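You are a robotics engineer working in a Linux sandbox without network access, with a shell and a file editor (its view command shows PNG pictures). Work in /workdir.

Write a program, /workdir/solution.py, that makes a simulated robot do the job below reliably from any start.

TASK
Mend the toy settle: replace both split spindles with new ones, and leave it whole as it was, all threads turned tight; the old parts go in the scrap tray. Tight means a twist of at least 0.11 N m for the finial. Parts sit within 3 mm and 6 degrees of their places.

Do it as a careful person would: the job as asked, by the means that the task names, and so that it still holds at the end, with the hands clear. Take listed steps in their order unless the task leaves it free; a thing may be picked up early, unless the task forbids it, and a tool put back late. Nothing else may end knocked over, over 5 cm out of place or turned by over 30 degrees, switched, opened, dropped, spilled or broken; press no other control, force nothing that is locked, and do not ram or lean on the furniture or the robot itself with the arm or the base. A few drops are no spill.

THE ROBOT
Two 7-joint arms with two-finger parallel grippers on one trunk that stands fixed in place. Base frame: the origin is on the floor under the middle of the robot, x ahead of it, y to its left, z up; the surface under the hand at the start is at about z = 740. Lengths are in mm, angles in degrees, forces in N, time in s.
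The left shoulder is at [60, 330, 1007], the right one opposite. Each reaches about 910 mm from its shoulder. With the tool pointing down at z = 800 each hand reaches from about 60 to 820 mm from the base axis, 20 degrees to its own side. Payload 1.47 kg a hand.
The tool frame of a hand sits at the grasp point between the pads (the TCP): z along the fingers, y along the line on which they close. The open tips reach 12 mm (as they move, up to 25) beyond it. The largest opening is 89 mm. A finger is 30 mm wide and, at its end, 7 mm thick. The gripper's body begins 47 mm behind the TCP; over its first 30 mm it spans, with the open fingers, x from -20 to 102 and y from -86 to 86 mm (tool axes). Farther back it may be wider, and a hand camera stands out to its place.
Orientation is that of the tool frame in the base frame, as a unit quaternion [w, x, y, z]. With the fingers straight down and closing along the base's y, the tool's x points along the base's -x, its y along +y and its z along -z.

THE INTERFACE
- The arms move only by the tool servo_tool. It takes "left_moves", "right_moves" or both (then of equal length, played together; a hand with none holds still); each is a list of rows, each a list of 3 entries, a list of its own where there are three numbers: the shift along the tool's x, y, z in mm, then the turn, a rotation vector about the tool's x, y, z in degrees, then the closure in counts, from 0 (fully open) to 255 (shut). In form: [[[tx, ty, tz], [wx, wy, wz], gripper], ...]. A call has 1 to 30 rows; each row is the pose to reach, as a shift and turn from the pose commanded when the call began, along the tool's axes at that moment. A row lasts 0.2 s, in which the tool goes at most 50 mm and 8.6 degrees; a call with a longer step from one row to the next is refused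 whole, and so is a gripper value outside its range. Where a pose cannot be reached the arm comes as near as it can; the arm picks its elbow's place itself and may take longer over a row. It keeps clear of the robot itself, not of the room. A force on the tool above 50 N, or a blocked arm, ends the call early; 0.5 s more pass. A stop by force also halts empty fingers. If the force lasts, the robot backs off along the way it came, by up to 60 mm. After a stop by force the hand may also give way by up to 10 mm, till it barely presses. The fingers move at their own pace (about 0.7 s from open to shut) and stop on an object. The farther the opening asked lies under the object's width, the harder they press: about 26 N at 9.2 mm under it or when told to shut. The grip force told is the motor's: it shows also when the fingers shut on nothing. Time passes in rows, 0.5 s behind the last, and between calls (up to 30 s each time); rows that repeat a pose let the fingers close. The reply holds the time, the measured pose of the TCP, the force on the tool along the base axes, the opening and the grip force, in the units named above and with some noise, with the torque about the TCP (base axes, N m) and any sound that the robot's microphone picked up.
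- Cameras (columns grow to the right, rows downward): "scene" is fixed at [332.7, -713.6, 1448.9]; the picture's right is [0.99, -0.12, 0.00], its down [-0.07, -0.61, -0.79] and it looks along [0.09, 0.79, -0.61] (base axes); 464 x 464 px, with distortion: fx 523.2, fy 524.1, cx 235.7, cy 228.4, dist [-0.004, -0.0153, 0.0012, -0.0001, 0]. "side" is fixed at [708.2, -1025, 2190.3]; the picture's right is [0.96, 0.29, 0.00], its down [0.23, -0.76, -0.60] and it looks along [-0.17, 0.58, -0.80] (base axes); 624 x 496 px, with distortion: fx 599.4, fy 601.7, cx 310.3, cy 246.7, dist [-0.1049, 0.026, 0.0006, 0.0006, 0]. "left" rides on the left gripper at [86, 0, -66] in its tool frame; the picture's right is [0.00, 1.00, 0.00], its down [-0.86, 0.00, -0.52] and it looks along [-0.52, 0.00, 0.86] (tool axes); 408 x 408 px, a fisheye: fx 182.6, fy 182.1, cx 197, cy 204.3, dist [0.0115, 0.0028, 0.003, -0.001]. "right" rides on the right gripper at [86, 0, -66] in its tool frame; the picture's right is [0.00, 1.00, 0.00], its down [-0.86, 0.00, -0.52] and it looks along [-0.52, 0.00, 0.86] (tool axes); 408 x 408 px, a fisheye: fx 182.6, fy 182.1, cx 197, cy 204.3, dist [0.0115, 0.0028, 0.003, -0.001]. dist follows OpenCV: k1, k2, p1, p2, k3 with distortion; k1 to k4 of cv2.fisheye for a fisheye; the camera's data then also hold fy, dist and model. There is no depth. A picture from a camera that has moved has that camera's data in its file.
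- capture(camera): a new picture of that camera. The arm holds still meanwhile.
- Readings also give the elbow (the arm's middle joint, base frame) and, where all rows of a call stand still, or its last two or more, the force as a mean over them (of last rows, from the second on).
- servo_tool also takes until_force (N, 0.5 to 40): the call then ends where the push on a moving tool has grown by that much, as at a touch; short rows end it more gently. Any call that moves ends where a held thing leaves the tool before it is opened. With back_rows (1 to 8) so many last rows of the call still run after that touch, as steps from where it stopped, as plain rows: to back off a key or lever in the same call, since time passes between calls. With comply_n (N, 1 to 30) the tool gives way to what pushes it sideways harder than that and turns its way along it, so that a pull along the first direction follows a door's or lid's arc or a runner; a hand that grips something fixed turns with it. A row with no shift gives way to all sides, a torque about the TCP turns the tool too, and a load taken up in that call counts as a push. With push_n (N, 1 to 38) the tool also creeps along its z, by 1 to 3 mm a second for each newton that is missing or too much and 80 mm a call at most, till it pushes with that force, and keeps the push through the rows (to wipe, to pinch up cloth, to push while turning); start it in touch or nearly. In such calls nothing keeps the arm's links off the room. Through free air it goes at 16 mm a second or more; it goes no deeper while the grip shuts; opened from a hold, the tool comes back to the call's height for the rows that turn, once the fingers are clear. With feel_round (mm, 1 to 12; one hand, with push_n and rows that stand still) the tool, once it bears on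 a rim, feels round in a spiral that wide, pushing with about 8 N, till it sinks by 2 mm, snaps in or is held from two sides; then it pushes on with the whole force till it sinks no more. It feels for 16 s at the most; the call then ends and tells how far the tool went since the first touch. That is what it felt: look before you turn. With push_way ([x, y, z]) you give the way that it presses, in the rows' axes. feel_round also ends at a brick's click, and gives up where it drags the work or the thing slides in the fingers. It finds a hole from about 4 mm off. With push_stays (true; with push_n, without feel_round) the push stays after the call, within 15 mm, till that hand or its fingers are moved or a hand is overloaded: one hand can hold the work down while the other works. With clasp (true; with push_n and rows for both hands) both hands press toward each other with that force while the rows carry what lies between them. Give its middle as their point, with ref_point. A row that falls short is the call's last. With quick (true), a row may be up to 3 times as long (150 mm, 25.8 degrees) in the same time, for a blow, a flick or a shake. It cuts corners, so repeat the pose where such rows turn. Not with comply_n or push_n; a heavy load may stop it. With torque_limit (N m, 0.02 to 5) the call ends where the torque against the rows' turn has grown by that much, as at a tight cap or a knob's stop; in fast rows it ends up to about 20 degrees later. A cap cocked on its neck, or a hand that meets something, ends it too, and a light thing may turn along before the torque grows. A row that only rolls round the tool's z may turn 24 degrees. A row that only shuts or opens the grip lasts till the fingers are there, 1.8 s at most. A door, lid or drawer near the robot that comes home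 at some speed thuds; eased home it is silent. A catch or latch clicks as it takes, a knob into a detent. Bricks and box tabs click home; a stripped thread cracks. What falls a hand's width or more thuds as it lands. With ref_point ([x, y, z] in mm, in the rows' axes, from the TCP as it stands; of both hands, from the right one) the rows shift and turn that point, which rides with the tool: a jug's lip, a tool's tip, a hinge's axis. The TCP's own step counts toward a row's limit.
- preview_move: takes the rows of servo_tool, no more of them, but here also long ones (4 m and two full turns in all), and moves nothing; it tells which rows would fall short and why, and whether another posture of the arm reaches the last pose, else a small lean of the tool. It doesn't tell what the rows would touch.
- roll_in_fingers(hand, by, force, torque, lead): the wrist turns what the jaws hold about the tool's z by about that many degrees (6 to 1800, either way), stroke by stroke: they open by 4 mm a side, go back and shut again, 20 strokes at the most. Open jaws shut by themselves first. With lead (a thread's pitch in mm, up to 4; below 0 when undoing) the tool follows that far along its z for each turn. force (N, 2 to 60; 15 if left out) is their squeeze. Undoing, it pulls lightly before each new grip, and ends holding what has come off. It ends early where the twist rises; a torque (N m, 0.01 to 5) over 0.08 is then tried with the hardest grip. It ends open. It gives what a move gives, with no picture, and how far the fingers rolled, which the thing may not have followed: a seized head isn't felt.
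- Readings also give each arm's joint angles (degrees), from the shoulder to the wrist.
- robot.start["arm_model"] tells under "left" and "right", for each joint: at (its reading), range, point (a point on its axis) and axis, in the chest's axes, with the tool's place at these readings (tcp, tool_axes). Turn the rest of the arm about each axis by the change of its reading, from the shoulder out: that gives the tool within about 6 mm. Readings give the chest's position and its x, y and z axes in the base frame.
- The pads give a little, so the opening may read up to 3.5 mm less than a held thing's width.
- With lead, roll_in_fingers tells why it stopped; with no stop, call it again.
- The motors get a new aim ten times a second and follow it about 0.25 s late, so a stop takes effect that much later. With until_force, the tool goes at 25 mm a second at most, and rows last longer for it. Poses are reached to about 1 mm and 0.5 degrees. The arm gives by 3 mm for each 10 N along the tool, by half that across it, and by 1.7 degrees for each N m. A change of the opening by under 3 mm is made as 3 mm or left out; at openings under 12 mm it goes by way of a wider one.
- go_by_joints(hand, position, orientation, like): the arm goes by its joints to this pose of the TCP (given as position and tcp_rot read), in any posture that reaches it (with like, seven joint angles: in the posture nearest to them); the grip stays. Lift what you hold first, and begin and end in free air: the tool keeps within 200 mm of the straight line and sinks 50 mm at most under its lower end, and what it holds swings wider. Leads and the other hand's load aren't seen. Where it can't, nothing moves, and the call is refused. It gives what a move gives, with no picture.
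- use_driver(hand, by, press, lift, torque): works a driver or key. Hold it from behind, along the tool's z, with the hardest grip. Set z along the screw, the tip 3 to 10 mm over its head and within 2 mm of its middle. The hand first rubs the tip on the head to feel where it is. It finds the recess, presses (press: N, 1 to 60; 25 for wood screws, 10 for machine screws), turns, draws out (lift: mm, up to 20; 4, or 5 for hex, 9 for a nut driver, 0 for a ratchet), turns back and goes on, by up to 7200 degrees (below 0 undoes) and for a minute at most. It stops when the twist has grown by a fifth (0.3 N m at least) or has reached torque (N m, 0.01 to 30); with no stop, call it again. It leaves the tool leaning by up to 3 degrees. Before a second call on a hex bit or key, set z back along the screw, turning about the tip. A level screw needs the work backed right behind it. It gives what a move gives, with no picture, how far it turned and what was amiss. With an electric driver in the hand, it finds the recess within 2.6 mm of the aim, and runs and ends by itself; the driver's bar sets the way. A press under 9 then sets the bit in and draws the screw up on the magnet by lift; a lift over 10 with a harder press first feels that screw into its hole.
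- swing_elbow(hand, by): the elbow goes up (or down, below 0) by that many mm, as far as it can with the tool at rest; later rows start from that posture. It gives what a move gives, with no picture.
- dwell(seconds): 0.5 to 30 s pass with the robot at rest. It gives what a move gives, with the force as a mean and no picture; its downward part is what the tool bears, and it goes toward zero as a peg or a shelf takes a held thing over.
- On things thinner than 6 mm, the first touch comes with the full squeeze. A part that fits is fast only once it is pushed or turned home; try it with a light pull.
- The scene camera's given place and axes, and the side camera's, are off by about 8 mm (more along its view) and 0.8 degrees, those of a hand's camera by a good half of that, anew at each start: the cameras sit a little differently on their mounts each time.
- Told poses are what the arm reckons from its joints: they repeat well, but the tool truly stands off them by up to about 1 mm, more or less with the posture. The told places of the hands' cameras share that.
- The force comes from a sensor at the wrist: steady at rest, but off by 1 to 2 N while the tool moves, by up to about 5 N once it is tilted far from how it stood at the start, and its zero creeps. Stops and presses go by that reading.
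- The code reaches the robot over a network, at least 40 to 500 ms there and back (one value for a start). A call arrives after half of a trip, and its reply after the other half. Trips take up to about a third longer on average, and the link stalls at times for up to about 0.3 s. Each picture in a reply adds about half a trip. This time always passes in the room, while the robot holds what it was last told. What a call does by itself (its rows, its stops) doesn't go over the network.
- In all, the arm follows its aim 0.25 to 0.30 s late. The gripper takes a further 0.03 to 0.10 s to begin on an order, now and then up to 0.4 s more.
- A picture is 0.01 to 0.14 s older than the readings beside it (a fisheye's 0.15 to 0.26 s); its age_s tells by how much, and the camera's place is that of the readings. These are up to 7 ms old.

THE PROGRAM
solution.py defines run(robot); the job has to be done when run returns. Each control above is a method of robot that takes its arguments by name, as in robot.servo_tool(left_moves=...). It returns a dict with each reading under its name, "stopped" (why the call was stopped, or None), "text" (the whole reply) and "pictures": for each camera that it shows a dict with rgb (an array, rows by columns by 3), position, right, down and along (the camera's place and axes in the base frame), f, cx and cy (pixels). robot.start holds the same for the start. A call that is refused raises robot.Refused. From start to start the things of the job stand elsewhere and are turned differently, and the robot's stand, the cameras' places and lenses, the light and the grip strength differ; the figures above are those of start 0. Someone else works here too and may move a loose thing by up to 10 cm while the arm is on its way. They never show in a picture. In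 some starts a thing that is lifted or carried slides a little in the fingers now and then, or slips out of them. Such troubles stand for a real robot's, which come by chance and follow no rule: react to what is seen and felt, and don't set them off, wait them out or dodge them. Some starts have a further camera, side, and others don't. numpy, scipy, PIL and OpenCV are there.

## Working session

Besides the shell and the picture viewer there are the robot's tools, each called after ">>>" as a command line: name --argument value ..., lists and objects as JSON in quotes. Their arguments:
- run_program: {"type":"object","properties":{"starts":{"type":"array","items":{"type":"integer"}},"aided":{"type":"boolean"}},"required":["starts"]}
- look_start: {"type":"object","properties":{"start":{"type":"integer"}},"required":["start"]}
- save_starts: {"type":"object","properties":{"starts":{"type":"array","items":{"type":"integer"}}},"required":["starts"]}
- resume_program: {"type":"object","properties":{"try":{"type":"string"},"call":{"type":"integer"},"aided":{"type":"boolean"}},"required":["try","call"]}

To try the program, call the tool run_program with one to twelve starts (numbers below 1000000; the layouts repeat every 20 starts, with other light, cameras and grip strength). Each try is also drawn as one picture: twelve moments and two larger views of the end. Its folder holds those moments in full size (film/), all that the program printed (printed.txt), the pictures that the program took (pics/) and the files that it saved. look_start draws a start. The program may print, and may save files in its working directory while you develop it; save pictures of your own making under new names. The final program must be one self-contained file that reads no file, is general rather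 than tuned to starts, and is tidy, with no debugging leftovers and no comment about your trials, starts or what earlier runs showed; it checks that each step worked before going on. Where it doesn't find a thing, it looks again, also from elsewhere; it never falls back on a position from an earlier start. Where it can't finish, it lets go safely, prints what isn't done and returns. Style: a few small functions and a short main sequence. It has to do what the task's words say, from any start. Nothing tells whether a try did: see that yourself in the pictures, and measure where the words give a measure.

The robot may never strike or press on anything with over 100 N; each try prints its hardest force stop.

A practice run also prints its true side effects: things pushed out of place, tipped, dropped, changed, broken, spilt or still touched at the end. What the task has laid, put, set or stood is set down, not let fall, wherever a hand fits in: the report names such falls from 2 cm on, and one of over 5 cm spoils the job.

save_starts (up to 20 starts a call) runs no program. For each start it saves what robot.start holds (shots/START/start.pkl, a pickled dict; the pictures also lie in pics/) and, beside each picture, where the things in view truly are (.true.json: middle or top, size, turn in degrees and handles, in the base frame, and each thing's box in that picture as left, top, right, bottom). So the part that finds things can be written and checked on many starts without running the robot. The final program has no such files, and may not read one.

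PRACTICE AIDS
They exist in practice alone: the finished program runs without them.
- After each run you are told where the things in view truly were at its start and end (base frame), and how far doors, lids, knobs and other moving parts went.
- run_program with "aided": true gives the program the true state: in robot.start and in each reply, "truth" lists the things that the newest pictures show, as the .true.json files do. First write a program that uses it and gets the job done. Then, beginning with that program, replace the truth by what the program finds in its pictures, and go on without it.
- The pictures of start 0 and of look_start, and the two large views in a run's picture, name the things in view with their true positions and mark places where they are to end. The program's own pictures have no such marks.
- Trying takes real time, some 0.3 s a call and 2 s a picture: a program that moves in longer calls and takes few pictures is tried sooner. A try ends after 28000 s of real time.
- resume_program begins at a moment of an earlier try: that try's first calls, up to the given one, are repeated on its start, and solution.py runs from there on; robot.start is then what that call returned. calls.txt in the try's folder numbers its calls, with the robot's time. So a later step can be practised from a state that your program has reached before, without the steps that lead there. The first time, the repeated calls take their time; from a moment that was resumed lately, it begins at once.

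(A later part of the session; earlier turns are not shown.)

>>> run_program --starts '[184,187,188,193,198,180,181,182,183,185,186,189]' --aided false

```text
start 184: the program ran to its end; ended at 880 s after 496 calls; force stops 0; side effects: none; picture: runs/042_start184/film.png
truly, at the start (base frame, mm): toy settle seat middle [460.0, 40.0, 841.0], turned -90.0 degrees; cream spindle middle [496.0, 112.0, 867.0], turned -90.0 degrees; cream spindle middle [560.0, 299.0, 805.0], turned -81.0 degrees; cream spindle middle [496.0, 40.0, 867.0], turned -90.0 degrees; cream spindle middle [496.0, 4.0, 867.0], turned -90.0 degrees; cream spindle middle [568.0, 250.0, 805.0], turned -81.0 degrees; crest rail middle [496.0, 40.0, 928.0], turned -90.0 degrees; finial middle [496.0, 148.0, 950.0], turned -90.0 degrees; finial middle [496.0, -68.0, 950.0], turned -90.0 degrees; split spindle middle [496.0, 76.0, 867.0], turned -90.0 degrees; split spindle middle [496.0, -32.0, 867.0], turned -90.0 degrees; scrap top [614.0, -244.0, 745.0], turned -97.0 degrees; stubby wax brush middle [365.0, -300.0, 783.0], turned -90.0 degrees
truly, at the end (base frame, mm): toy settle seat middle [464.0, 39.0, 841.0], turned -91.0 degrees; cream spindle middle [502.0, 110.0, 867.0], turned -91.0 degrees; cream spindle middle [499.0, -34.0, 867.0], turned -91.0 degrees; cream spindle middle [500.0, 39.0, 867.0], turned -91.0 degrees; cream spindle middle [499.0, 3.0, 867.0], turned -91.0 degrees; cream spindle middle [501.0, 75.0, 867.0], turned -91.0 degrees; crest rail middle [500.0, 38.0, 928.0], turned -91.0 degrees; finial middle [502.0, 146.0, 950.0], turned 26.0 degrees; finial middle [498.0, -70.0, 950.0], turned 22.0 degrees; split spindle middle [615.0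, -226.0, 753.0], turned -96.0 degrees; split spindle middle [609.0, -257.0, 752.0], turned -96.0 degrees; scrap top [614.0, -244.0, 745.0], turned -97.0 degrees; stubby wax brush middle [365.0, -300.0, 783.0], turned -90.0 degrees; brown wax pot middle [405.0, -360.0, 766.0], turned -90.0 degrees; white wax pot middle [405.0, -440.0, 766.0], turned -90.0 degrees; spindle block middle [564.0, 274.0, 753.0], turned -81.0 degrees
The settle is mended.

start 187: the program ran to its end; ended at 962 s after 495 calls; force stops 0; side effects: none; picture: runs/042_start187/film.png
truly, at the start (base frame, mm): toy settle seat middle [460.0, 40.0, 841.0], turned -90.0 degrees; cream spindle middle [496.0, 112.0, 867.0], turned -90.0 degrees; cream spindle middle [540.0, 295.0, 805.0], turned -90.0 degrees; cream spindle middle [496.0, 40.0, 867.0], turned -90.0 degrees; cream spindle middle [496.0, 4.0, 867.0], turned -90.0 degrees; cream spindle middle [540.0, 245.0, 805.0], turned -90.0 degrees; crest rail middle [496.0, 40.0, 928.0], turned -90.0 degrees; finial middle [496.0, 148.0, 950.0], turned -90.0 degrees; finial middle [496.0, -68.0, 950.0], turned -90.0 degrees; split spindle middle [496.0, 76.0, 867.0], turned -90.0 degrees; split spindle middle [496.0, -32.0, 867.0], turned -90.0 degrees; scrap top [558.0, -253.0, 745.0], turned -97.0 degrees; stubby wax brush middle [365.0, -300.0, 783.0], turned -90.0 degrees; brown wax pot middle [405.0, -360.0, 766.0], turned -90.0 degrees; wax pot lid middle [320.0, -360.0, 746.0], turned -90.0 degrees; scrap tray middle [558.0, -253.0, 755.0], turned -97.0 degrees
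truly, at the end (base frame, mm): toy settle seat middle [461.0, 38.0, 841.0], turned -91.0 degrees; cream spindle middle [498.0, 109.0, 867.0], turned -91.0 degrees; cream spindle middle [496.0, -34.0, 867.0], turned -92.0 degrees; cream spindle middle [497.0, 38.0, 867.0], turned -92.0 degrees; cream spindle middle [496.0, 2.0, 867.0], turned -91.0 degrees; cream spindle middle [498.0, 73.0, 867.0], turned -91.0 degrees; crest rail middle [497.0, 37.0, 928.0], turned -91.0 degrees; finial middle [499.0, 146.0, 950.0], turned 24.0 degrees; finial middle [495.0, -70.0, 950.0], turned 24.0 degrees; split spindle middle [556.0, -240.0, 753.0], turned -97.0 degrees; split spindle middle [552.0, -273.0, 753.0], turned -98.0 degrees; scrap top [558.0, -253.0, 745.0], turned -97.0 degrees; stubby wax brush middle [365.0, -300.0, 783.0], turned -90.0 degrees; brown wax pot middle [405.0, -360.0, 766.0], turned -90.0 degrees; spindle block middle [540.0, 270.0, 753.0], turned -90.0 degrees; white wax pot middle [405.0, -440.0, 766.0], turned -90.0 degrees
The settle is mended.

start 188: the program ran to its end; ended at 861 s after 491 calls; force stops 0; side effects: none; picture: runs/042_start188/film.png
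truly, at the start (base frame, mm): toy settle seat middle [510.0, 40.0, 841.0], turned -90.0 degrees; cream spindle middle [546.0, 112.0, 867.0], turned -90.0 degrees; cream spindle middle [590.0, 295.0, 805.0], turned -90.0 degrees; cream spindle middle [546.0, 40.0, 867.0], turned -90.0 degrees; cream spindle middle [546.0, 4.0, 867.0], turned -90.0 degrees; cream spindle middle [590.0, 245.0, 805.0], turned -90.0 degrees; crest rail middle [546.0, 40.0, 928.0], turned -90.0 degrees; finial middle [546.0, 148.0, 950.0], turned -90.0 degrees; finial middle [546.0, -68.0, 950.0], turned -90.0 degrees; split spindle middle [546.0, 76.0, 867.0], turned -90.0 degrees; split spindle middle [546.0, -32.0, 867.0], turned -90.0 degrees; scrap top [674.0, -229.0, 745.0], turned -103.0 degrees; stubby wax brush middle [415.0, -300.0, 783.0], turned -90.0 degrees
truly, at the end (base frame, mm): toy settle seat middle [512.0, 41.0, 841.0], turned -91.0 degrees; cream spindle middle [549.0, 112.0, 867.0], turned -91.0 degrees; cream spindle middle [547.0, -32.0, 867.0], turned -89.0 degrees; cream spindle middle [548.0, 40.0, 867.0], turned -91.0 degrees; cream spindle middle [547.0, 4.0, 867.0], turned -91.0 degrees; cream spindle middle [549.0, 76.0, 867.0], turned -91.0 degrees; crest rail middle [548.0, 40.0, 928.0], turned -91.0 degrees; finial middle [549.0, 148.0, 950.0], turned 25.0 degrees; finial middle [547.0, -68.0, 950.0], turned 23.0 degrees; split spindle middle [675.0, -212.0, 753.0], turned -103.0 degrees; split spindle middle [667.0, -245.0, 753.0], turned -103.0 degrees; scrap top [674.0, -229.0, 745.0], turned -103.0 degrees; stubby wax brush middle [415.0, -300.0, 783.0], turned -90.0 degrees; brown wax pot middle [455.0, -360.0, 766.0], turned -90.0 degrees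; spindle block middle [590.0, 270.0, 753.0], turned -90.0 degrees; white wax pot middle [455.0, -440.0, 766.0], turned -90.0 degrees
The settle is mended.

start 193: the program ran to its end; ended at 922 s after 509 calls; force stops 0; side effects: none; picture: runs/042_start193/film.png
truly, at the start (base frame, mm): toy settle seat middle [410.0, 140.0, 841.0], turned -90.0 degrees; cream spindle middle [446.0, 212.0, 867.0], turned -90.0 degrees; cream spindle middle [530.0, 383.0, 805.0], turned -85.0 degrees; cream spindle middle [446.0, 140.0, 867.0], turned -90.0 degrees; cream spindle middle [446.0, 104.0, 867.0], turned -90.0 degrees; cream spindle middle [535.0, 334.0, 805.0], turned -85.0 degrees; crest rail middle [446.0, 140.0, 928.0], turned -90.0 degrees; finial middle [446.0, 248.0, 950.0], turned -90.0 degrees; finial middle [446.0, 32.0, 950.0], turned -90.0 degrees; split spindle middle [446.0, 176.0, 867.0], turned -90.0 degrees; split spindle middle [446.0, 68.0, 867.0], turned -90.0 degrees; scrap top [563.0, -140.0, 745.0], turned -101.0 degrees; stubby wax brush middle [315.0, -200.0, 783.0], turned -90.0 degrees; brown wax pot middle [355.0, -260.0, 766.0], turned -90.0 degrees; scrap tray middle [563.0, -140.0, 755.0], turned -101.0 degrees; wax pot lid middle [270.0, -260.0, 746.0], turned -90.0 degrees
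truly, at the end (base frame, mm): toy settle seat middle [412.0, 139.0, 841.0], turned -90.0 degrees; cream spindle middle [448.0, 211.0, 867.0], turned -90.0 degrees; cream spindle middle [449.0, 67.0, 867.0], turned -91.0 degrees; cream spindle middle [448.0, 139.0, 867.0], turned -90.0 degrees; cream spindle middle [448.0, 103.0, 867.0], turned -90.0 degrees; cream spindle middle [449.0, 175.0, 867.0], turned -91.0 degrees; crest rail middle [449.0, 139.0, 928.0], turned -90.0 degrees; finial middle [448.0, 247.0, 950.0], turned 27.0 degrees; finial middle [448.0, 31.0, 950.0], turned 24.0 degrees; split spindle middle [563.0, -125.0, 753.0], turned -101.0 degrees; split spindle middle [557.0, -158.0, 753.0], turned -102.0 degrees; scrap top [563.0, -140.0, 745.0], turned -101.0 degrees; stubby wax brush middle [315.0, -200.0, 783.0], turned -90.0 degrees; brown wax pot middle [355.0, -260.0, 766.0], turned -90.0 degrees; white wax pot middle [355.0, -340.0, 766.0], turned -90.0 degrees; spindle block middle [532.0, 359.0, 753.0], turned -85.0 degrees
Setback: the finial does not take the thread.
The settle is mended.

start 198: the program ran to its end; ended at 846 s after 493 calls; force stops 0; side effects: none; picture: runs/042_start198/film.png
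truly, at the start (base frame, mm): toy settle seat middle [410.0, 90.0, 841.0], turned -90.0 degrees; cream spindle middle [446.0, 162.0, 867.0], turned -90.0 degrees; cream spindle middle [513.0, 346.0, 805.0], turned -91.0 degrees; cream spindle middle [446.0, 90.0, 867.0], turned -90.0 degrees; cream spindle middle [446.0, 54.0, 867.0], turned -90.0 degrees; cream spindle middle [512.0, 296.0, 805.0], turned -91.0 degrees; crest rail middle [446.0, 90.0, 928.0], turned -90.0 degrees; finial middle [446.0, 198.0, 950.0], turned -90.0 degrees; finial middle [446.0, -18.0, 950.0], turned -90.0 degrees; split spindle middle [446.0, 126.0, 867.0], turned -90.0 degrees; split spindle middle [446.0, 18.0, 867.0], turned -90.0 degrees; scrap top [498.0, -167.0, 745.0], turned -94.0 degrees; stubby wax brush middle [315.0, -250.0, 783.0], turned -90.0 degrees; spindle block middle [513.0, 321.0, 753.0], turned -91.0 degrees
truly, at the end (base frame, mm): toy settle seat middle [411.0, 87.0, 841.0], turned -92.0 degrees; cream spindle middle [449.0, 158.0, 867.0], turned -92.0 degrees; cream spindle middle [444.0, 14.0, 867.0], turned -92.0 degrees; cream spindle middle [447.0, 86.0, 867.0], turned -92.0 degrees; cream spindle middle [446.0, 50.0, 867.0], turned -92.0 degrees; cream spindle middle [448.0, 121.0, 867.0], turned -92.0 degrees; crest rail middle [446.0, 85.0, 928.0], turned -92.0 degrees; finial middle [450.0, 194.0, 950.0], turned 21.0 degrees; finial middle [444.0, -22.0, 950.0], turned 17.0 degrees; split spindle middle [497.0, -157.0, 752.0], turned -95.0 degrees; split spindle middle [494.0, -184.0, 753.0], turned -95.0 degrees; scrap top [498.0, -167.0, 745.0], turned -94.0 degrees; stubby wax brush middle [315.0, -250.0, 783.0], turned -90.0 degrees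; brown wax pot middle [355.0, -310.0, 766.0], turned -90.0 degrees; white wax pot middle [355.0, -390.0, 766.0], turned -90.0 degrees; spindle block middle [512.0, 321.0, 753.0], turned -91.0 degrees
The settle is mended.

start 180: the program ran to its end; ended at 863 s after 498 calls; force stops 0; side effects: none; picture: runs/042_start180/film.png
truly, at the start (base frame, mm): toy settle seat middle [410.0, 40.0, 841.0], turned -90.0 degrees; cream spindle middle [446.0, 112.0, 867.0], turned -90.0 degrees; cream spindle middle [490.0, 295.0, 805.0], turned -90.0 degrees; cream spindle middle [446.0, 40.0, 867.0], turned -90.0 degrees; cream spindle middle [446.0, 4.0, 867.0], turned -90.0 degrees; cream spindle middle [490.0, 245.0, 805.0], turned -90.0 degrees; crest rail middle [446.0, 40.0, 928.0], turned -90.0 degrees; finial middle [446.0, 148.0, 950.0], turned -90.0 degrees; finial middle [446.0, -68.0, 950.0], turned -90.0 degrees; split spindle middle [446.0, 76.0, 867.0], turned -90.0 degrees; split spindle middle [446.0, -32.0, 867.0], turned -90.0 degrees; scrap top [517.0, -221.0, 745.0], turned -75.0 degrees; stubby wax brush middle [315.0, -300.0, 783.0], turned -90.0 degrees
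truly, at the end (base frame, mm): toy settle seat middle [411.0, 39.0, 841.0], turned -91.0 degrees; cream spindle middle [448.0, 110.0, 867.0], turned -91.0 degrees; cream spindle middle [446.0, -33.0, 867.0], turned -92.0 degrees; cream spindle middle [447.0, 38.0, 867.0], turned -91.0 degrees; cream spindle middle [446.0, 3.0, 867.0], turned -91.0 degrees; cream spindle middle [447.0, 74.0, 867.0], turned -91.0 degrees; crest rail middle [446.0, 38.0, 928.0], turned -91.0 degrees; finial middle [448.0, 146.0, 950.0], turned 28.0 degrees; finial middle [445.0, -69.0, 950.0], turned 24.0 degrees; split spindle middle [507.0, -203.0, 753.0], turned -74.0 degrees; split spindle middle [517.0, -235.0, 753.0], turned -74.0 degrees; scrap top [517.0, -221.0, 745.0], turned -75.0 degrees; stubby wax brush middle [315.0, -300.0, 783.0], turned -90.0 degrees; brown wax pot middle [355.0, -360.0, 766.0], turned -90.0 degrees; spindle block middle [490.0, 270.0, 753.0], turned -90.0 degrees; white wax pot middle [355.0, -440.0, 766.0], turned -90.0 degrees
The settle is mended.

start 181: the program ran to its end; ended at 874 s after 499 calls; force stops 0; side effects: none; picture: runs/042_start181/film.png
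truly, at the start (base frame, mm): toy settle seat middle [410.0, 40.0, 841.0], turned -90.0 degrees; cream spindle middle [446.0, 112.0, 867.0], turned -90.0 degrees; cream spindle middle [511.0, 286.0, 805.0], turned -84.0 degrees; cream spindle middle [446.0, 40.0, 867.0], turned -90.0 degrees; cream spindle middle [446.0, 4.0, 867.0], turned -90.0 degrees; cream spindle middle [516.0, 236.0, 805.0], turned -84.0 degrees; crest rail middle [446.0, 40.0, 928.0], turned -90.0 degrees; finial middle [446.0, 148.0, 950.0], turned -90.0 degrees; finial middle [446.0, -68.0, 950.0], turned -90.0 degrees; split spindle middle [446.0, 76.0, 867.0], turned -90.0 degrees; split spindle middle [446.0, -32.0, 867.0], turned -90.0 degrees; scrap top [517.0, -249.0, 745.0], turned -101.0 degrees; spindle block middle [513.0, 261.0, 753.0], turned -84.0 degrees; stubby wax brush middle [315.0, -300.0, 783.0], turned -90.0 degrees
truly, at the end (base frame, mm): toy settle seat middle [411.0, 39.0, 841.0], turned -91.0 degrees; cream spindle middle [448.0, 110.0, 867.0], turned -91.0 degrees; cream spindle middle [446.0, -34.0, 867.0], turned -91.0 degrees; cream spindle middle [447.0, 39.0, 867.0], turned -91.0 degrees; cream spindle middle [446.0, 3.0, 867.0], turned -91.0 degrees; cream spindle middle [447.0, 74.0, 867.0], turned -91.0 degrees; crest rail middle [447.0, 38.0, 928.0], turned -91.0 degrees; finial middle [448.0, 147.0, 950.0], turned 21.0 degrees; finial middle [445.0, -69.0, 950.0], turned 21.0 degrees; split spindle middle [517.0, -234.0, 753.0], turned -101.0 degrees; split spindle middle [511.0, -265.0, 753.0], turned -101.0 degrees; scrap top [517.0, -249.0, 745.0], turned -101.0 degrees; stubby wax brush middle [315.0, -300.0, 783.0], turned -90.0 degrees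; brown wax pot middle [355.0, -360.0, 766.0], turned -90.0 degrees; white wax pot middle [355.0, -440.0, 766.0], turned -90.0 degrees; spindle block middle [513.0, 261.0, 753.0], turned -84.0 degrees
The settle is mended.

start 182: the program ran to its end; ended at 867 s after 500 calls; force stops 0; side effects: none; picture: runs/042_start182/film.png
truly, at the start (base frame, mm): toy settle seat middle [410.0, 40.0, 841.0], turned -90.0 degrees; cream spindle middle [446.0, 112.0, 867.0], turned -90.0 degrees; cream spindle middle [511.0, 289.0, 805.0], turned -88.0 degrees; cream spindle middle [446.0, 40.0, 867.0], turned -90.0 degrees; cream spindle middle [446.0, 4.0, 867.0], turned -90.0 degrees; cream spindle middle [513.0, 239.0, 805.0], turned -88.0 degrees; crest rail middle [446.0, 40.0, 928.0], turned -90.0 degrees; finial middle [446.0, 148.0, 950.0], turned -90.0 degrees; finial middle [446.0, -68.0, 950.0], turned -90.0 degrees; split spindle middle [446.0, 76.0, 867.0], turned -90.0 degrees; split spindle middle [446.0, -32.0, 867.0], turned -90.0 degrees; scrap top [540.0, -211.0, 745.0], turned -98.0 degrees; spindle block middle [512.0, 264.0, 753.0], turned -88.0 degrees
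truly, at the end (base frame, mm): toy settle seat middle [413.0, 40.0, 841.0], turned -91.0 degrees; cream spindle middle [450.0, 112.0, 867.0], turned -91.0 degrees; cream spindle middle [448.0, -32.0, 867.0], turned -91.0 degrees; cream spindle middle [448.0, 40.0, 867.0], turned -91.0 degrees; cream spindle middle [448.0, 4.0, 867.0], turned -91.0 degrees; cream spindle middle [450.0, 76.0, 867.0], turned -91.0 degrees; crest rail middle [448.0, 39.0, 928.0], turned -91.0 degrees; finial middle [451.0, 148.0, 950.0], turned 27.0 degrees; finial middle [447.0, -68.0, 950.0], turned 15.0 degrees; split spindle middle [537.0, -189.0, 752.0], turned -98.0 degrees; split spindle middle [533.0, -228.0, 753.0], turned -98.0 degrees; scrap top [540.0, -211.0, 745.0], turned -98.0 degrees; stubby wax brush middle [315.0, -300.0, 783.0], turned -90.0 degrees; brown wax pot middle [355.0, -360.0, 766.0], turned -90.0 degrees; white wax pot middle [355.0, -440.0, 766.0], turned -90.0 degrees; spindle block middle [512.0, 264.0, 753.0], turned -88.0 degrees
The settle is mended.

start 183: the program ran to its end; ended at 1142 s after 578 calls; force stops 0; side effects: none; picture: runs/042_start183/film.png
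truly, at the start (base frame, mm): toy settle seat middle [410.0, 40.0, 841.0], turned -90.0 degrees; cream spindle middle [446.0, 112.0, 867.0], turned -90.0 degrees; cream spindle middle [523.0, 281.0, 805.0], turned -84.0 degrees; cream spindle middle [446.0, 40.0, 867.0], turned -90.0 degrees; cream spindle middle [446.0, 4.0, 867.0], turned -90.0 degrees; cream spindle middle [528.0, 232.0, 805.0], turned -84.0 degrees; crest rail middle [446.0, 40.0, 928.0], turned -90.0 degrees; finial middle [446.0, 148.0, 950.0], turned -90.0 degrees; finial middle [446.0, -68.0, 950.0], turned -90.0 degrees; split spindle middle [446.0, 76.0, 867.0], turned -90.0 degrees; split spindle middle [446.0, -32.0, 867.0], turned -90.0 degrees; scrap top [575.0, -246.0, 745.0], turned -70.0 degrees; stubby wax brush middle [315.0, -300.0, 783.0], turned -90.0 degrees; spindle block middle [525.0, 256.0, 753.0], turned -84.0 degrees; brown wax pot middle [355.0, -360.0, 766.0], turned -90.0 degrees
truly, at the end (base frame, mm): toy settle seat middle [412.0, 40.0, 841.0], turned -91.0 degrees; cream spindle middle [448.0, 111.0, 867.0], turned -91.0 degrees; cream spindle middle [447.0, -32.0, 867.0], turned 29.0 degrees; cream spindle middle [447.0, 39.0, 867.0], turned -91.0 degrees; cream spindle middle [447.0, 4.0, 867.0], turned -91.0 degrees; cream spindle middle [448.0, 75.0, 867.0], turned -91.0 degrees; crest rail middle [447.0, 39.0, 928.0], turned -91.0 degrees; finial middle [449.0, 147.0, 950.0], turned 22.0 degrees; finial middle [446.0, -69.0, 950.0], turned 16.0 degrees; split spindle middle [566.0, -232.0, 753.0], turned -70.0 degrees; split spindle middle [577.0, -261.0, 753.0], turned -71.0 degrees; scrap top [575.0, -246.0, 745.0], turned -70.0 degrees; stubby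 wax brush middle [315.0, -300.0, 783.0], turned -90.0 degrees; brown wax pot middle [355.0, -360.0, 766.0], turned -90.0 degrees; white wax pot middle [355.0, -440.0, 766.0], turned -90.0 degrees; spindle block middle [525.0, 256.0, 753.0], turned -84.0 degrees
Setback: the new spindle slipped out of the left hand.
The settle is mended.

start 185: the program ran to its end; ended at 1003 s after 511 calls; force stops 0; side effects: none; picture: runs/042_start185/film.png
truly, at the start (base frame, mm): toy settle seat middle [410.0, 40.0, 841.0], turned -90.0 degrees; cream spindle middle [446.0, 112.0, 867.0], turned -90.0 degrees; cream spindle middle [528.0, 280.0, 805.0], turned -93.0 degrees; cream spindle middle [446.0, 40.0, 867.0], turned -90.0 degrees; cream spindle middle [446.0, 4.0, 867.0], turned -90.0 degrees; cream spindle middle [525.0, 230.0, 805.0], turned -93.0 degrees; crest rail middle [446.0, 40.0, 928.0], turned -90.0 degrees; finial middle [446.0, 148.0, 950.0], turned -90.0 degrees; finial middle [446.0, -68.0, 950.0], turned -90.0 degrees; split spindle middle [446.0, 76.0, 867.0], turned -90.0 degrees; split spindle middle [446.0, -32.0, 867.0], turned -90.0 degrees; scrap top [491.0, -232.0, 745.0], turned -88.0 degrees; spindle block middle [527.0, 255.0, 753.0], turned -93.0 degrees
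truly, at the end (base frame, mm): toy settle seat middle [411.0, 41.0, 841.0], turned -91.0 degrees; cream spindle middle [448.0, 112.0, 867.0], turned -91.0 degrees; cream spindle middle [446.0, -31.0, 867.0], turned -92.0 degrees; cream spindle middle [447.0, 41.0, 867.0], turned -91.0 degrees; cream spindle middle [447.0, 5.0, 867.0], turned -91.0 degrees; cream spindle middle [447.0, 76.0, 867.0], turned -91.0 degrees; crest rail middle [447.0, 41.0, 928.0], turned -91.0 degrees; finial middle [449.0, 149.0, 950.0], turned 25.0 degrees; finial middle [446.0, -67.0, 950.0], turned 20.0 degrees; split spindle middle [488.0, -219.0, 753.0], turned -89.0 degrees; split spindle middle [488.0, -251.0, 753.0], turned -89.0 degrees; scrap top [491.0, -232.0, 745.0], turned -88.0 degrees; stubby wax brush middle [315.0, -300.0, 783.0], turned -90.0 degrees; brown wax pot middle [355.0, -360.0, 766.0], turned -90.0 degrees; white wax pot middle [355.0, -440.0, 766.0], turned -90.0 degrees; spindle block middle [527.0, 255.0, 753.0], turned -93.0 degrees
The settle is mended.

start 186: the program ran to its end; ended at 875 s after 503 calls; force stops 0; side effects: none; picture: runs/042_start186/film.png
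truly, at the start (base frame, mm): toy settle seat middle [410.0, 90.0, 841.0], turned -90.0 degrees; cream spindle middle [446.0, 162.0, 867.0], turned -90.0 degrees; cream spindle middle [497.0, 344.0, 805.0], turned -88.0 degrees; cream spindle middle [446.0, 90.0, 867.0], turned -90.0 degrees; cream spindle middle [446.0, 54.0, 867.0], turned -90.0 degrees; cream spindle middle [498.0, 294.0, 805.0], turned -88.0 degrees; crest rail middle [446.0, 90.0, 928.0], turned -90.0 degrees; finial middle [446.0, 198.0, 950.0], turned -90.0 degrees; finial middle [446.0, -18.0, 950.0], turned -90.0 degrees; split spindle middle [446.0, 126.0, 867.0], turned -90.0 degrees; split spindle middle [446.0, 18.0, 867.0], turned -90.0 degrees; scrap top [532.0, -157.0, 745.0], turned -77.0 degrees; stubby wax brush middle [315.0, -250.0, 783.0], turned -90.0 degrees; brown wax pot middle [355.0, -310.0, 766.0], turned -90.0 degrees; scrap tray middle [532.0, -157.0, 755.0], turned -77.0 degrees; wax pot lid middle [270.0, -310.0, 746.0], turned -90.0 degrees
truly, at the end (base frame, mm): toy settle seat middle [412.0, 90.0, 841.0], turned -90.0 degrees; cream spindle middle [448.0, 162.0, 867.0], turned -90.0 degrees; cream spindle middle [447.0, 18.0, 867.0], turned -91.0 degrees; cream spindle middle [447.0, 90.0, 867.0], turned -90.0 degrees; cream spindle middle [447.0, 54.0, 867.0], turned -90.0 degrees; cream spindle middle [448.0, 126.0, 867.0], turned -90.0 degrees; crest rail middle [447.0, 90.0, 928.0], turned -90.0 degrees; finial middle [448.0, 198.0, 950.0], turned 5.0 degrees; finial middle [447.0, -18.0, 950.0], turned -134.0 degrees; split spindle middle [523.0, -139.0, 753.0], turned -76.0 degrees; split spindle middle [532.0, -173.0, 753.0], turned -77.0 degrees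; scrap top [532.0, -157.0, 745.0], turned -77.0 degrees; stubby wax brush middle [315.0, -250.0, 783.0], turned -90.0 degrees; brown wax pot middle [355.0, -310.0, 766.0], turned -90.0 degrees; spindle block middle [498.0, 319.0, 753.0], turned -88.0 degrees; white wax pot middle [355.0, -390.0, 766.0], turned -90.0 degrees
The settle is mended.

start 189: the program ran to its end; ended at 836 s after 493 calls; force stops 0; side effects: none; picture: runs/042_start189/film.png
truly, at the start (base frame, mm): toy settle seat middle [410.0, 40.0, 841.0], turned -90.0 degrees; cream spindle middle [446.0, 112.0, 867.0], turned -90.0 degrees; cream spindle middle [490.0, 295.0, 805.0], turned -90.0 degrees; cream spindle middle [446.0, 40.0, 867.0], turned -90.0 degrees; cream spindle middle [446.0, 4.0, 867.0], turned -90.0 degrees; cream spindle middle [490.0, 245.0, 805.0], turned -90.0 degrees; crest rail middle [446.0, 40.0, 928.0], turned -90.0 degrees; finial middle [446.0, 148.0, 950.0], turned -90.0 degrees; finial middle [446.0, -68.0, 950.0], turned -90.0 degrees; split spindle middle [446.0, 76.0, 867.0], turned -90.0 degrees; split spindle middle [446.0, -32.0, 867.0], turned -90.0 degrees; scrap top [515.0, -221.0, 745.0], turned -94.0 degrees; stubby wax brush middle [315.0, -300.0, 783.0], turned -90.0 degrees; scrap tray middle [515.0, -221.0, 755.0], turned -94.0 degrees; spindle block middle [490.0, 270.0, 753.0], turned -90.0 degrees; brown wax pot middle [355.0, -360.0, 766.0], turned -90.0 degrees
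truly, at the end (base frame, mm): toy settle seat middle [410.0, 37.0, 841.0], turned -91.0 degrees; cream spindle middle [448.0, 109.0, 867.0], turned -91.0 degrees; cream spindle middle [445.0, -35.0, 867.0], turned -92.0 degrees; cream spindle middle [446.0, 37.0, 867.0], turned -91.0 degrees; cream spindle middle [446.0, 1.0, 867.0], turned -91.0 degrees; cream spindle middle [447.0, 72.0, 867.0], turned -91.0 degrees; crest rail middle [446.0, 36.0, 928.0], turned -91.0 degrees; finial middle [448.0, 145.0, 950.0], turned 26.0 degrees; finial middle [444.0, -71.0, 950.0], turned 23.0 degrees; split spindle middle [512.0, -203.0, 753.0], turned -94.0 degrees; split spindle middle [510.0, -235.0, 753.0], turned -94.0 degrees; scrap top [515.0, -221.0, 745.0], turned -94.0 degrees; stubby wax brush middle [315.0, -300.0, 783.0], turned -90.0 degrees; brown wax pot middle [355.0, -360.0, 766.0], turned -90.0 degrees; spindle block middle [490.0, 270.0, 753.0], turned -90.0 degrees; white wax pot middle [355.0, -440.0, 766.0], turned -90.0 degrees
The settle is mended.
```

```bash
cd /workdir/runs/042_start186 && ls && tail -60 calls.txt | cut -c1-260; cat printed.txt | tail -5
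```

```text
calls.txt
film
film.png
pics
printed.txt
solution.py
444 784.0 s servo_tool
445 787.6 s servo_tool
446 791.3 s servo_tool
447 794.9 s servo_tool
448 798.7 s servo_tool
449 802.3 s servo_tool
450 805.4 s servo_tool
451 806.4 s servo_tool
452 807.5 s servo_tool
453 808.3 s servo_tool
454 809.3 s servo_tool
455 814.0 s go_by_joints
456 815.1 s servo_tool
457 816.2 s dwell
458 816.3 s capture
459 819.0 s servo_tool
460 820.1 s dwell
461 820.2 s capture
462 821.3 s servo_tool
463 824.9 s go_by_joints
464 826.0 s servo_tool
465 827.1 s dwell
466 827.2 s capture
467 829.9 s servo_tool
468 831.0 s dwell
469 831.1 s capture
470 832.5 s servo_tool
471 833.5 s servo_tool
472 834.5 s servo_tool
473 835.5 s servo_tool
474 836.6 s servo_tool
475 837.6 s servo_tool
476 838.6 s servo_tool
477 839.7 s servo_tool
478 840.7 s servo_tool
479 841.7 s servo_tool
480 842.8 s servo_tool
481 843.8 s servo_tool
482 844.8 s servo_tool
483 845.8 s servo_tool
484 846.9 s servo_tool
485 847.9 s servo_tool
486 848.9 s servo_tool
487 850.0 s servo_tool
488 851.0 s servo_tool
489 852.0 s servo_tool
490 853.0 s servo_tool
491 854.1 s servo_tool
492 855.5 s servo_tool
493 857.7 s servo_tool
494 858.5 s servo_tool
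495 862.5 s go_by_joints
496 863.3 s servo_tool
497 869.5 s go_by_joints
498 870.5 s servo_tool
499 871.5 s dwell
500 871.6 s capture
501 872.9 s servo_tool
502 874.5 s go_by_joints
503 875.3 s servo_tool
The settle is mended.
```

View /workdir/runs/042_start186/film.png

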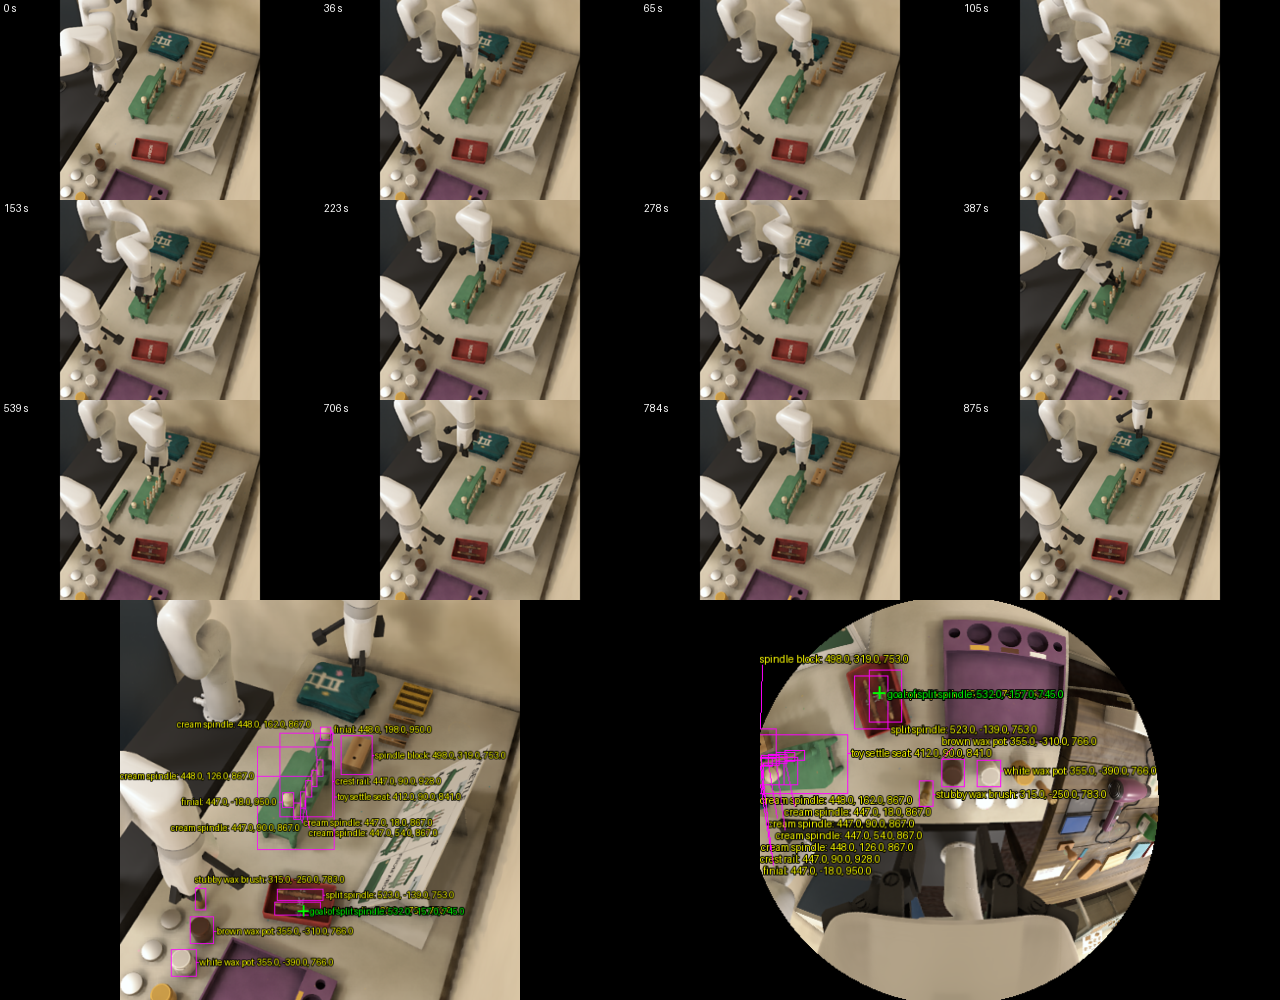

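```bash
cd /workdir && cat > dev/probe_t.py <<'E'
import numpy as np
NO=[0,0,0]
def fin(r):
    t=r.get("truth") or []
    try: return [(np.round(x.get("middle")).tolist(), x.get("turn", x.get("turned"))) for x in t if "finial" in str(x.get("name",""))]
    except Exception as e: return str(t)[:300]
def run(robot):
    r=robot.start
    print("at resume", r.get("left_ft_torque"), r.get("right_ft_torque"), r.get("left_gripper_width"), r.get("right_gripper_width"))
    r=robot.dwell(seconds=0.5); free={s:r[s+"_ft_torque"][2] for s in("left","right")}; print("free",free, fin(robot.capture(camera="scene")))
    for s in("left","right"):
        r=robot.servo_tool(**{s+"_moves":[[NO,NO,255]]}); print(s,r[s+"_gripper_width"],r[s+"_finger_force"])
    for s in("left","right"):
        tw=[0.0]
        for i in range(15):
            r=robot.servo_tool(**{s+"_moves":[[NO,[0,0,4],255]]*2}); tw.append(r[s+"_ft_torque"][2]-free[s])
            if min(tw[-2:])>=0.15: break
        print(s,np.round(tw,3).tolist(),fin(robot.capture(camera="scene")))
E
cp dev/probe_t.py solution.py
```

```text
(no output)
```

>>> resume_program --try "042_start186" --call 469 --aided true

```text
start 186: the program ran to its end; ended at 849 s after 20 calls; force stops 0; side effects: ws finial0 is still touched; ws finial1 is still touched; picture: runs/043_start186/film.png
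truly, at the start (base frame, mm): toy settle seat middle [410.0, 90.0, 841.0], turned -90.0 degrees; cream spindle middle [446.0, 162.0, 867.0], turned -90.0 degrees; cream spindle middle [497.0, 344.0, 805.0], turned -88.0 degrees; cream spindle middle [446.0, 90.0, 867.0], turned -90.0 degrees; cream spindle middle [446.0, 54.0, 867.0], turned -90.0 degrees; cream spindle middle [498.0, 294.0, 805.0], turned -88.0 degrees; crest rail middle [446.0, 90.0, 928.0], turned -90.0 degrees; finial middle [446.0, 198.0, 950.0], turned -90.0 degrees; finial middle [446.0, -18.0, 950.0], turned -90.0 degrees; split spindle middle [446.0, 126.0, 867.0], turned -90.0 degrees; split spindle middle [446.0, 18.0, 867.0], turned -90.0 degrees; scrap top [532.0, -157.0, 745.0], turned -77.0 degrees; stubby wax brush middle [315.0, -250.0, 783.0], turned -90.0 degrees; brown wax pot middle [355.0, -310.0, 766.0], turned -90.0 degrees; scrap tray middle [532.0, -157.0, 755.0], turned -77.0 degrees; wax pot lid middle [270.0, -310.0, 746.0], turned -90.0 degrees
truly, at the end (base frame, mm): toy settle seat middle [412.0, 90.0, 841.0], turned -90.0 degrees; cream spindle middle [448.0, 162.0, 867.0], turned -90.0 degrees; cream spindle middle [448.0, 18.0, 867.0], turned -91.0 degrees; cream spindle middle [448.0, 90.0, 867.0], turned -90.0 degrees; cream spindle middle [447.0, 54.0, 867.0], turned -90.0 degrees; cream spindle middle [448.0, 126.0, 867.0], turned -90.0 degrees; crest rail middle [447.0, 90.0, 928.0], turned -90.0 degrees; finial middle [448.0, 198.0, 950.0], turned 4.0 degrees; finial middle [447.0, -18.0, 950.0], turned -133.0 degrees; split spindle middle [523.0, -139.0, 753.0], turned -76.0 degrees; split spindle middle [532.0, -173.0, 753.0], turned -77.0 degrees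; scrap top [532.0, -157.0, 745.0], turned -77.0 degrees; spindle block middle [498.0, 319.0, 753.0], turned -88.0 degrees; scrap tray middle [532.0, -157.0, 755.0], turned -77.0 degrees; stubby wax brush middle [315.0, -250.0, 783.0], turned -90.0 degrees; wooden clothes peg middle [575.0, 408.0, 748.0], turned -88.0 degrees
at resume [0.0, -0.01, -0.04] [0.01, 0.06, -0.02] 39.9 40.3
free {'left': -0.03, 'right': -0.02} [{'name': 'toy settle seat', 'centre': [412.0, 90.0, 841.0], 'size': [250.0, 110.0, 203.0], 'yaw': -90.0, 'tilt': 0, 'foot_top_z': [740.0, 943.0]}, {'name': 'cream spindle', 'centre': [448.0, 162.0, 867.0], 'size': [15.0, 15.0, 109.0], 'yaw': -90.0, 'tilt': 0, 'foot_top_z': [813.0, 922.0]}, {'name':
left 24.4 27.6
right 24.8 27.8
left [0.0, 0.12, 0.13, 0.19, 0.22] [{'name': 'toy settle seat', 'centre': [412.0, 90.0, 841.0], 'size': [250.0, 110.0, 203.0], 'yaw': -90.0, 'tilt': 0, 'foot_top_z': [740.0, 943.0]}, {'name': 'cream spindle', 'centre': [448.0, 162.0, 867.0], 'size': [15.0, 15.0, 109.0], 'yaw': -90.0, 'tilt': 0, 'foot_top_z': [813.0, 922.0]}, {'name':
right [0.0, 0.03, 0.1, 0.08, 0.1, 0.11, 0.09, 0.08, 0.11, 0.15, 0.19] [{'name': 'toy settle seat', 'centre': [412.0, 90.0, 841.0], 'size': [250.0, 110.0, 203.0], 'yaw': -90.0, 'tilt': 0, 'foot_top_z': [740.0, 943.0]}, {'name': 'cream spindle', 'centre': [448.0, 162.0, 867.0], 'size': [15.0, 15.0, 109.0], 'yaw': -90.0, 'tilt': 0, 'foot_top_z': [813.0, 922.0]}, {'name':
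```

```bash
cd /workdir && cp dev/final_b.py solution.py
```

```text
(no output)
```

```bash
cd /workdir && cat > dev/probe_t.py <<'E'
import numpy as np
NO=[0,0,0]
def fin(robot):
    t=robot.capture(camera="scene").get("truth") or []
    return [(x["yaw"], x["foot_top_z"][0], x["tilt"]) for x in t if x["name"]=="finial"]
def run(robot):
    r=robot.dwell(seconds=0.5); free={s:r[s+"_ft_torque"][2] for s in("left","right")}; print("free",free, fin(robot))
    for s in("left","right"):
        r=robot.servo_tool(**{s+"_moves":[[NO,NO,255]]})
    for s,n in(("left",4),("right",16)):
        for i in range(n):
            r=robot.servo_tool(**{s+"_moves":[[NO,[0,0,4],255]]*2})
            print(s,i,round(r[s+"_ft_torque"][2]-free[s],2),r[s+"_ft_force"],fin(robot) if i%2 else "")
E
cp dev/probe_t.py solution.py; grep -h -i "twist" runs/03[0-4]*/printed.txt | head -24 | cut -c1-200
```

```text
(no output)
```

>>> resume_program --try "042_start186" --call 469 --aided true

```text
start 186: the program ran to its end; ended at 857 s after 34 calls; force stops 0; side effects: ws finial0 is still touched; ws finial1 is still touched; picture: runs/044_start186/film.png
truly, at the start (base frame, mm): toy settle seat middle [410.0, 90.0, 841.0], turned -90.0 degrees; cream spindle middle [446.0, 162.0, 867.0], turned -90.0 degrees; cream spindle middle [497.0, 344.0, 805.0], turned -88.0 degrees; cream spindle middle [446.0, 90.0, 867.0], turned -90.0 degrees; cream spindle middle [446.0, 54.0, 867.0], turned -90.0 degrees; cream spindle middle [498.0, 294.0, 805.0], turned -88.0 degrees; crest rail middle [446.0, 90.0, 928.0], turned -90.0 degrees; finial middle [446.0, 198.0, 950.0], turned -90.0 degrees; finial middle [446.0, -18.0, 950.0], turned -90.0 degrees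; split spindle middle [446.0, 126.0, 867.0], turned -90.0 degrees; split spindle middle [446.0, 18.0, 867.0], turned -90.0 degrees; scrap top [532.0, -157.0, 745.0], turned -77.0 degrees; stubby wax brush middle [315.0, -250.0, 783.0], turned -90.0 degrees; brown wax pot middle [355.0, -310.0, 766.0], turned -90.0 degrees; scrap tray middle [532.0, -157.0, 755.0], turned -77.0 degrees; wax pot lid middle [270.0, -310.0, 746.0], turned -90.0 degrees
truly, at the end (base frame, mm): toy settle seat middle [412.0, 90.0, 841.0], turned -90.0 degrees; cream spindle middle [448.0, 162.0, 867.0], turned -90.0 degrees; cream spindle middle [447.0, 18.0, 867.0], turned -91.0 degrees; cream spindle middle [447.0, 90.0, 867.0], turned -90.0 degrees; cream spindle middle [447.0, 54.0, 867.0], turned -90.0 degrees; cream spindle middle [448.0, 126.0, 867.0], turned -90.0 degrees; crest rail middle [447.0, 90.0, 928.0], turned -90.0 degrees; finial middle [448.0, 198.0, 950.0], turned 4.0 degrees; finial middle [447.0, -18.0, 950.0], turned -134.0 degrees; split spindle middle [523.0, -139.0, 753.0], turned -76.0 degrees; split spindle middle [532.0, -173.0, 753.0], turned -77.0 degrees; scrap top [532.0, -157.0, 745.0], turned -77.0 degrees; spindle block middle [498.0, 319.0, 753.0], turned -88.0 degrees; scrap tray middle [532.0, -157.0, 755.0], turned -77.0 degrees; stubby wax brush middle [315.0, -250.0, 783.0], turned -90.0 degrees; wooden clothes peg middle [575.0, 408.0, 748.0], turned -88.0 degrees
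free {'left': -0.04, 'right': -0.02} [(17.0, 934.0, 0), (-110.0, 934.0, 0)]
left 0 0.08 [1.1, -0.6, 0.3] 
left 1 0.14 [0.0, -0.2, 0.6] [(8.0, 934.0, 0), (-110.0, 934.0, 0)]
left 2 0.24 [0.7, -0.6, 0.1] 
left 3 0.19 [-0.4, -0.2, 0.5] [(4.0, 934.0, 0), (-110.0, 934.0, 0)]
right 0 0.05 [0.4, -0.4, 0.4] 
right 1 0.08 [0.1, -0.2, 0.5] [(4.0, 934.0, 0), (-118.0, 934.0, 0)]
right 2 0.07 [0.5, -0.1, 0.4] 
right 3 0.12 [-0.6, -0.6, 1.0] [(4.0, 934.0, 0), (-126.0, 934.0, 0)]
right 4 0.08 [-0.3, -0.6, 0.7] 
right 5 0.09 [-0.8, 0.1, 0.2] [(4.0, 934.0, 0), (-126.0, 934.0, 0)]
right 6 0.15 [0.1, -0.4, 0.5] 
right 7 0.18 [-0.4, -0.3, 0.7] [(4.0, 934.0, 0), (-129.0, 934.0, 0)]
right 8 0.17 [0.6, 0.6, 0.1] 
right 9 0.25 [-0.2, -0.1, 0.7] [(4.0, 934.0, 0), (-133.0, 934.0, 0)]
right 10 0.11 [0.7, 0.2, 0.3] 
right 11 0.15 [0.3, 0.1, 0.4] [(4.0, 934.0, 0), (-133.0, 934.0, 0)]
right 12 0.05 [0.3, -0.3, 0.5] 
right 13 0.1 [0.8, 0.2, 0.4] [(4.0, 934.0, 0), (-133.0, 934.0, 0)]
right 14 0.17 [-0.3, 1.6, 0.1] 
right 15 0.21 [-0.4, 0.5, 0.5] [(4.0, 934.0, 0), (-134.0, 934.0, 0)]
```

```bash
cd /workdir && cp dev/final_b.py solution.py
```

```text
(no output)
```

```bash
cd /workdir && cmp solution.py dev/final_b.py && cmp solution.py runs/042_start186/solution.py && echo same
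```

```text
same
```

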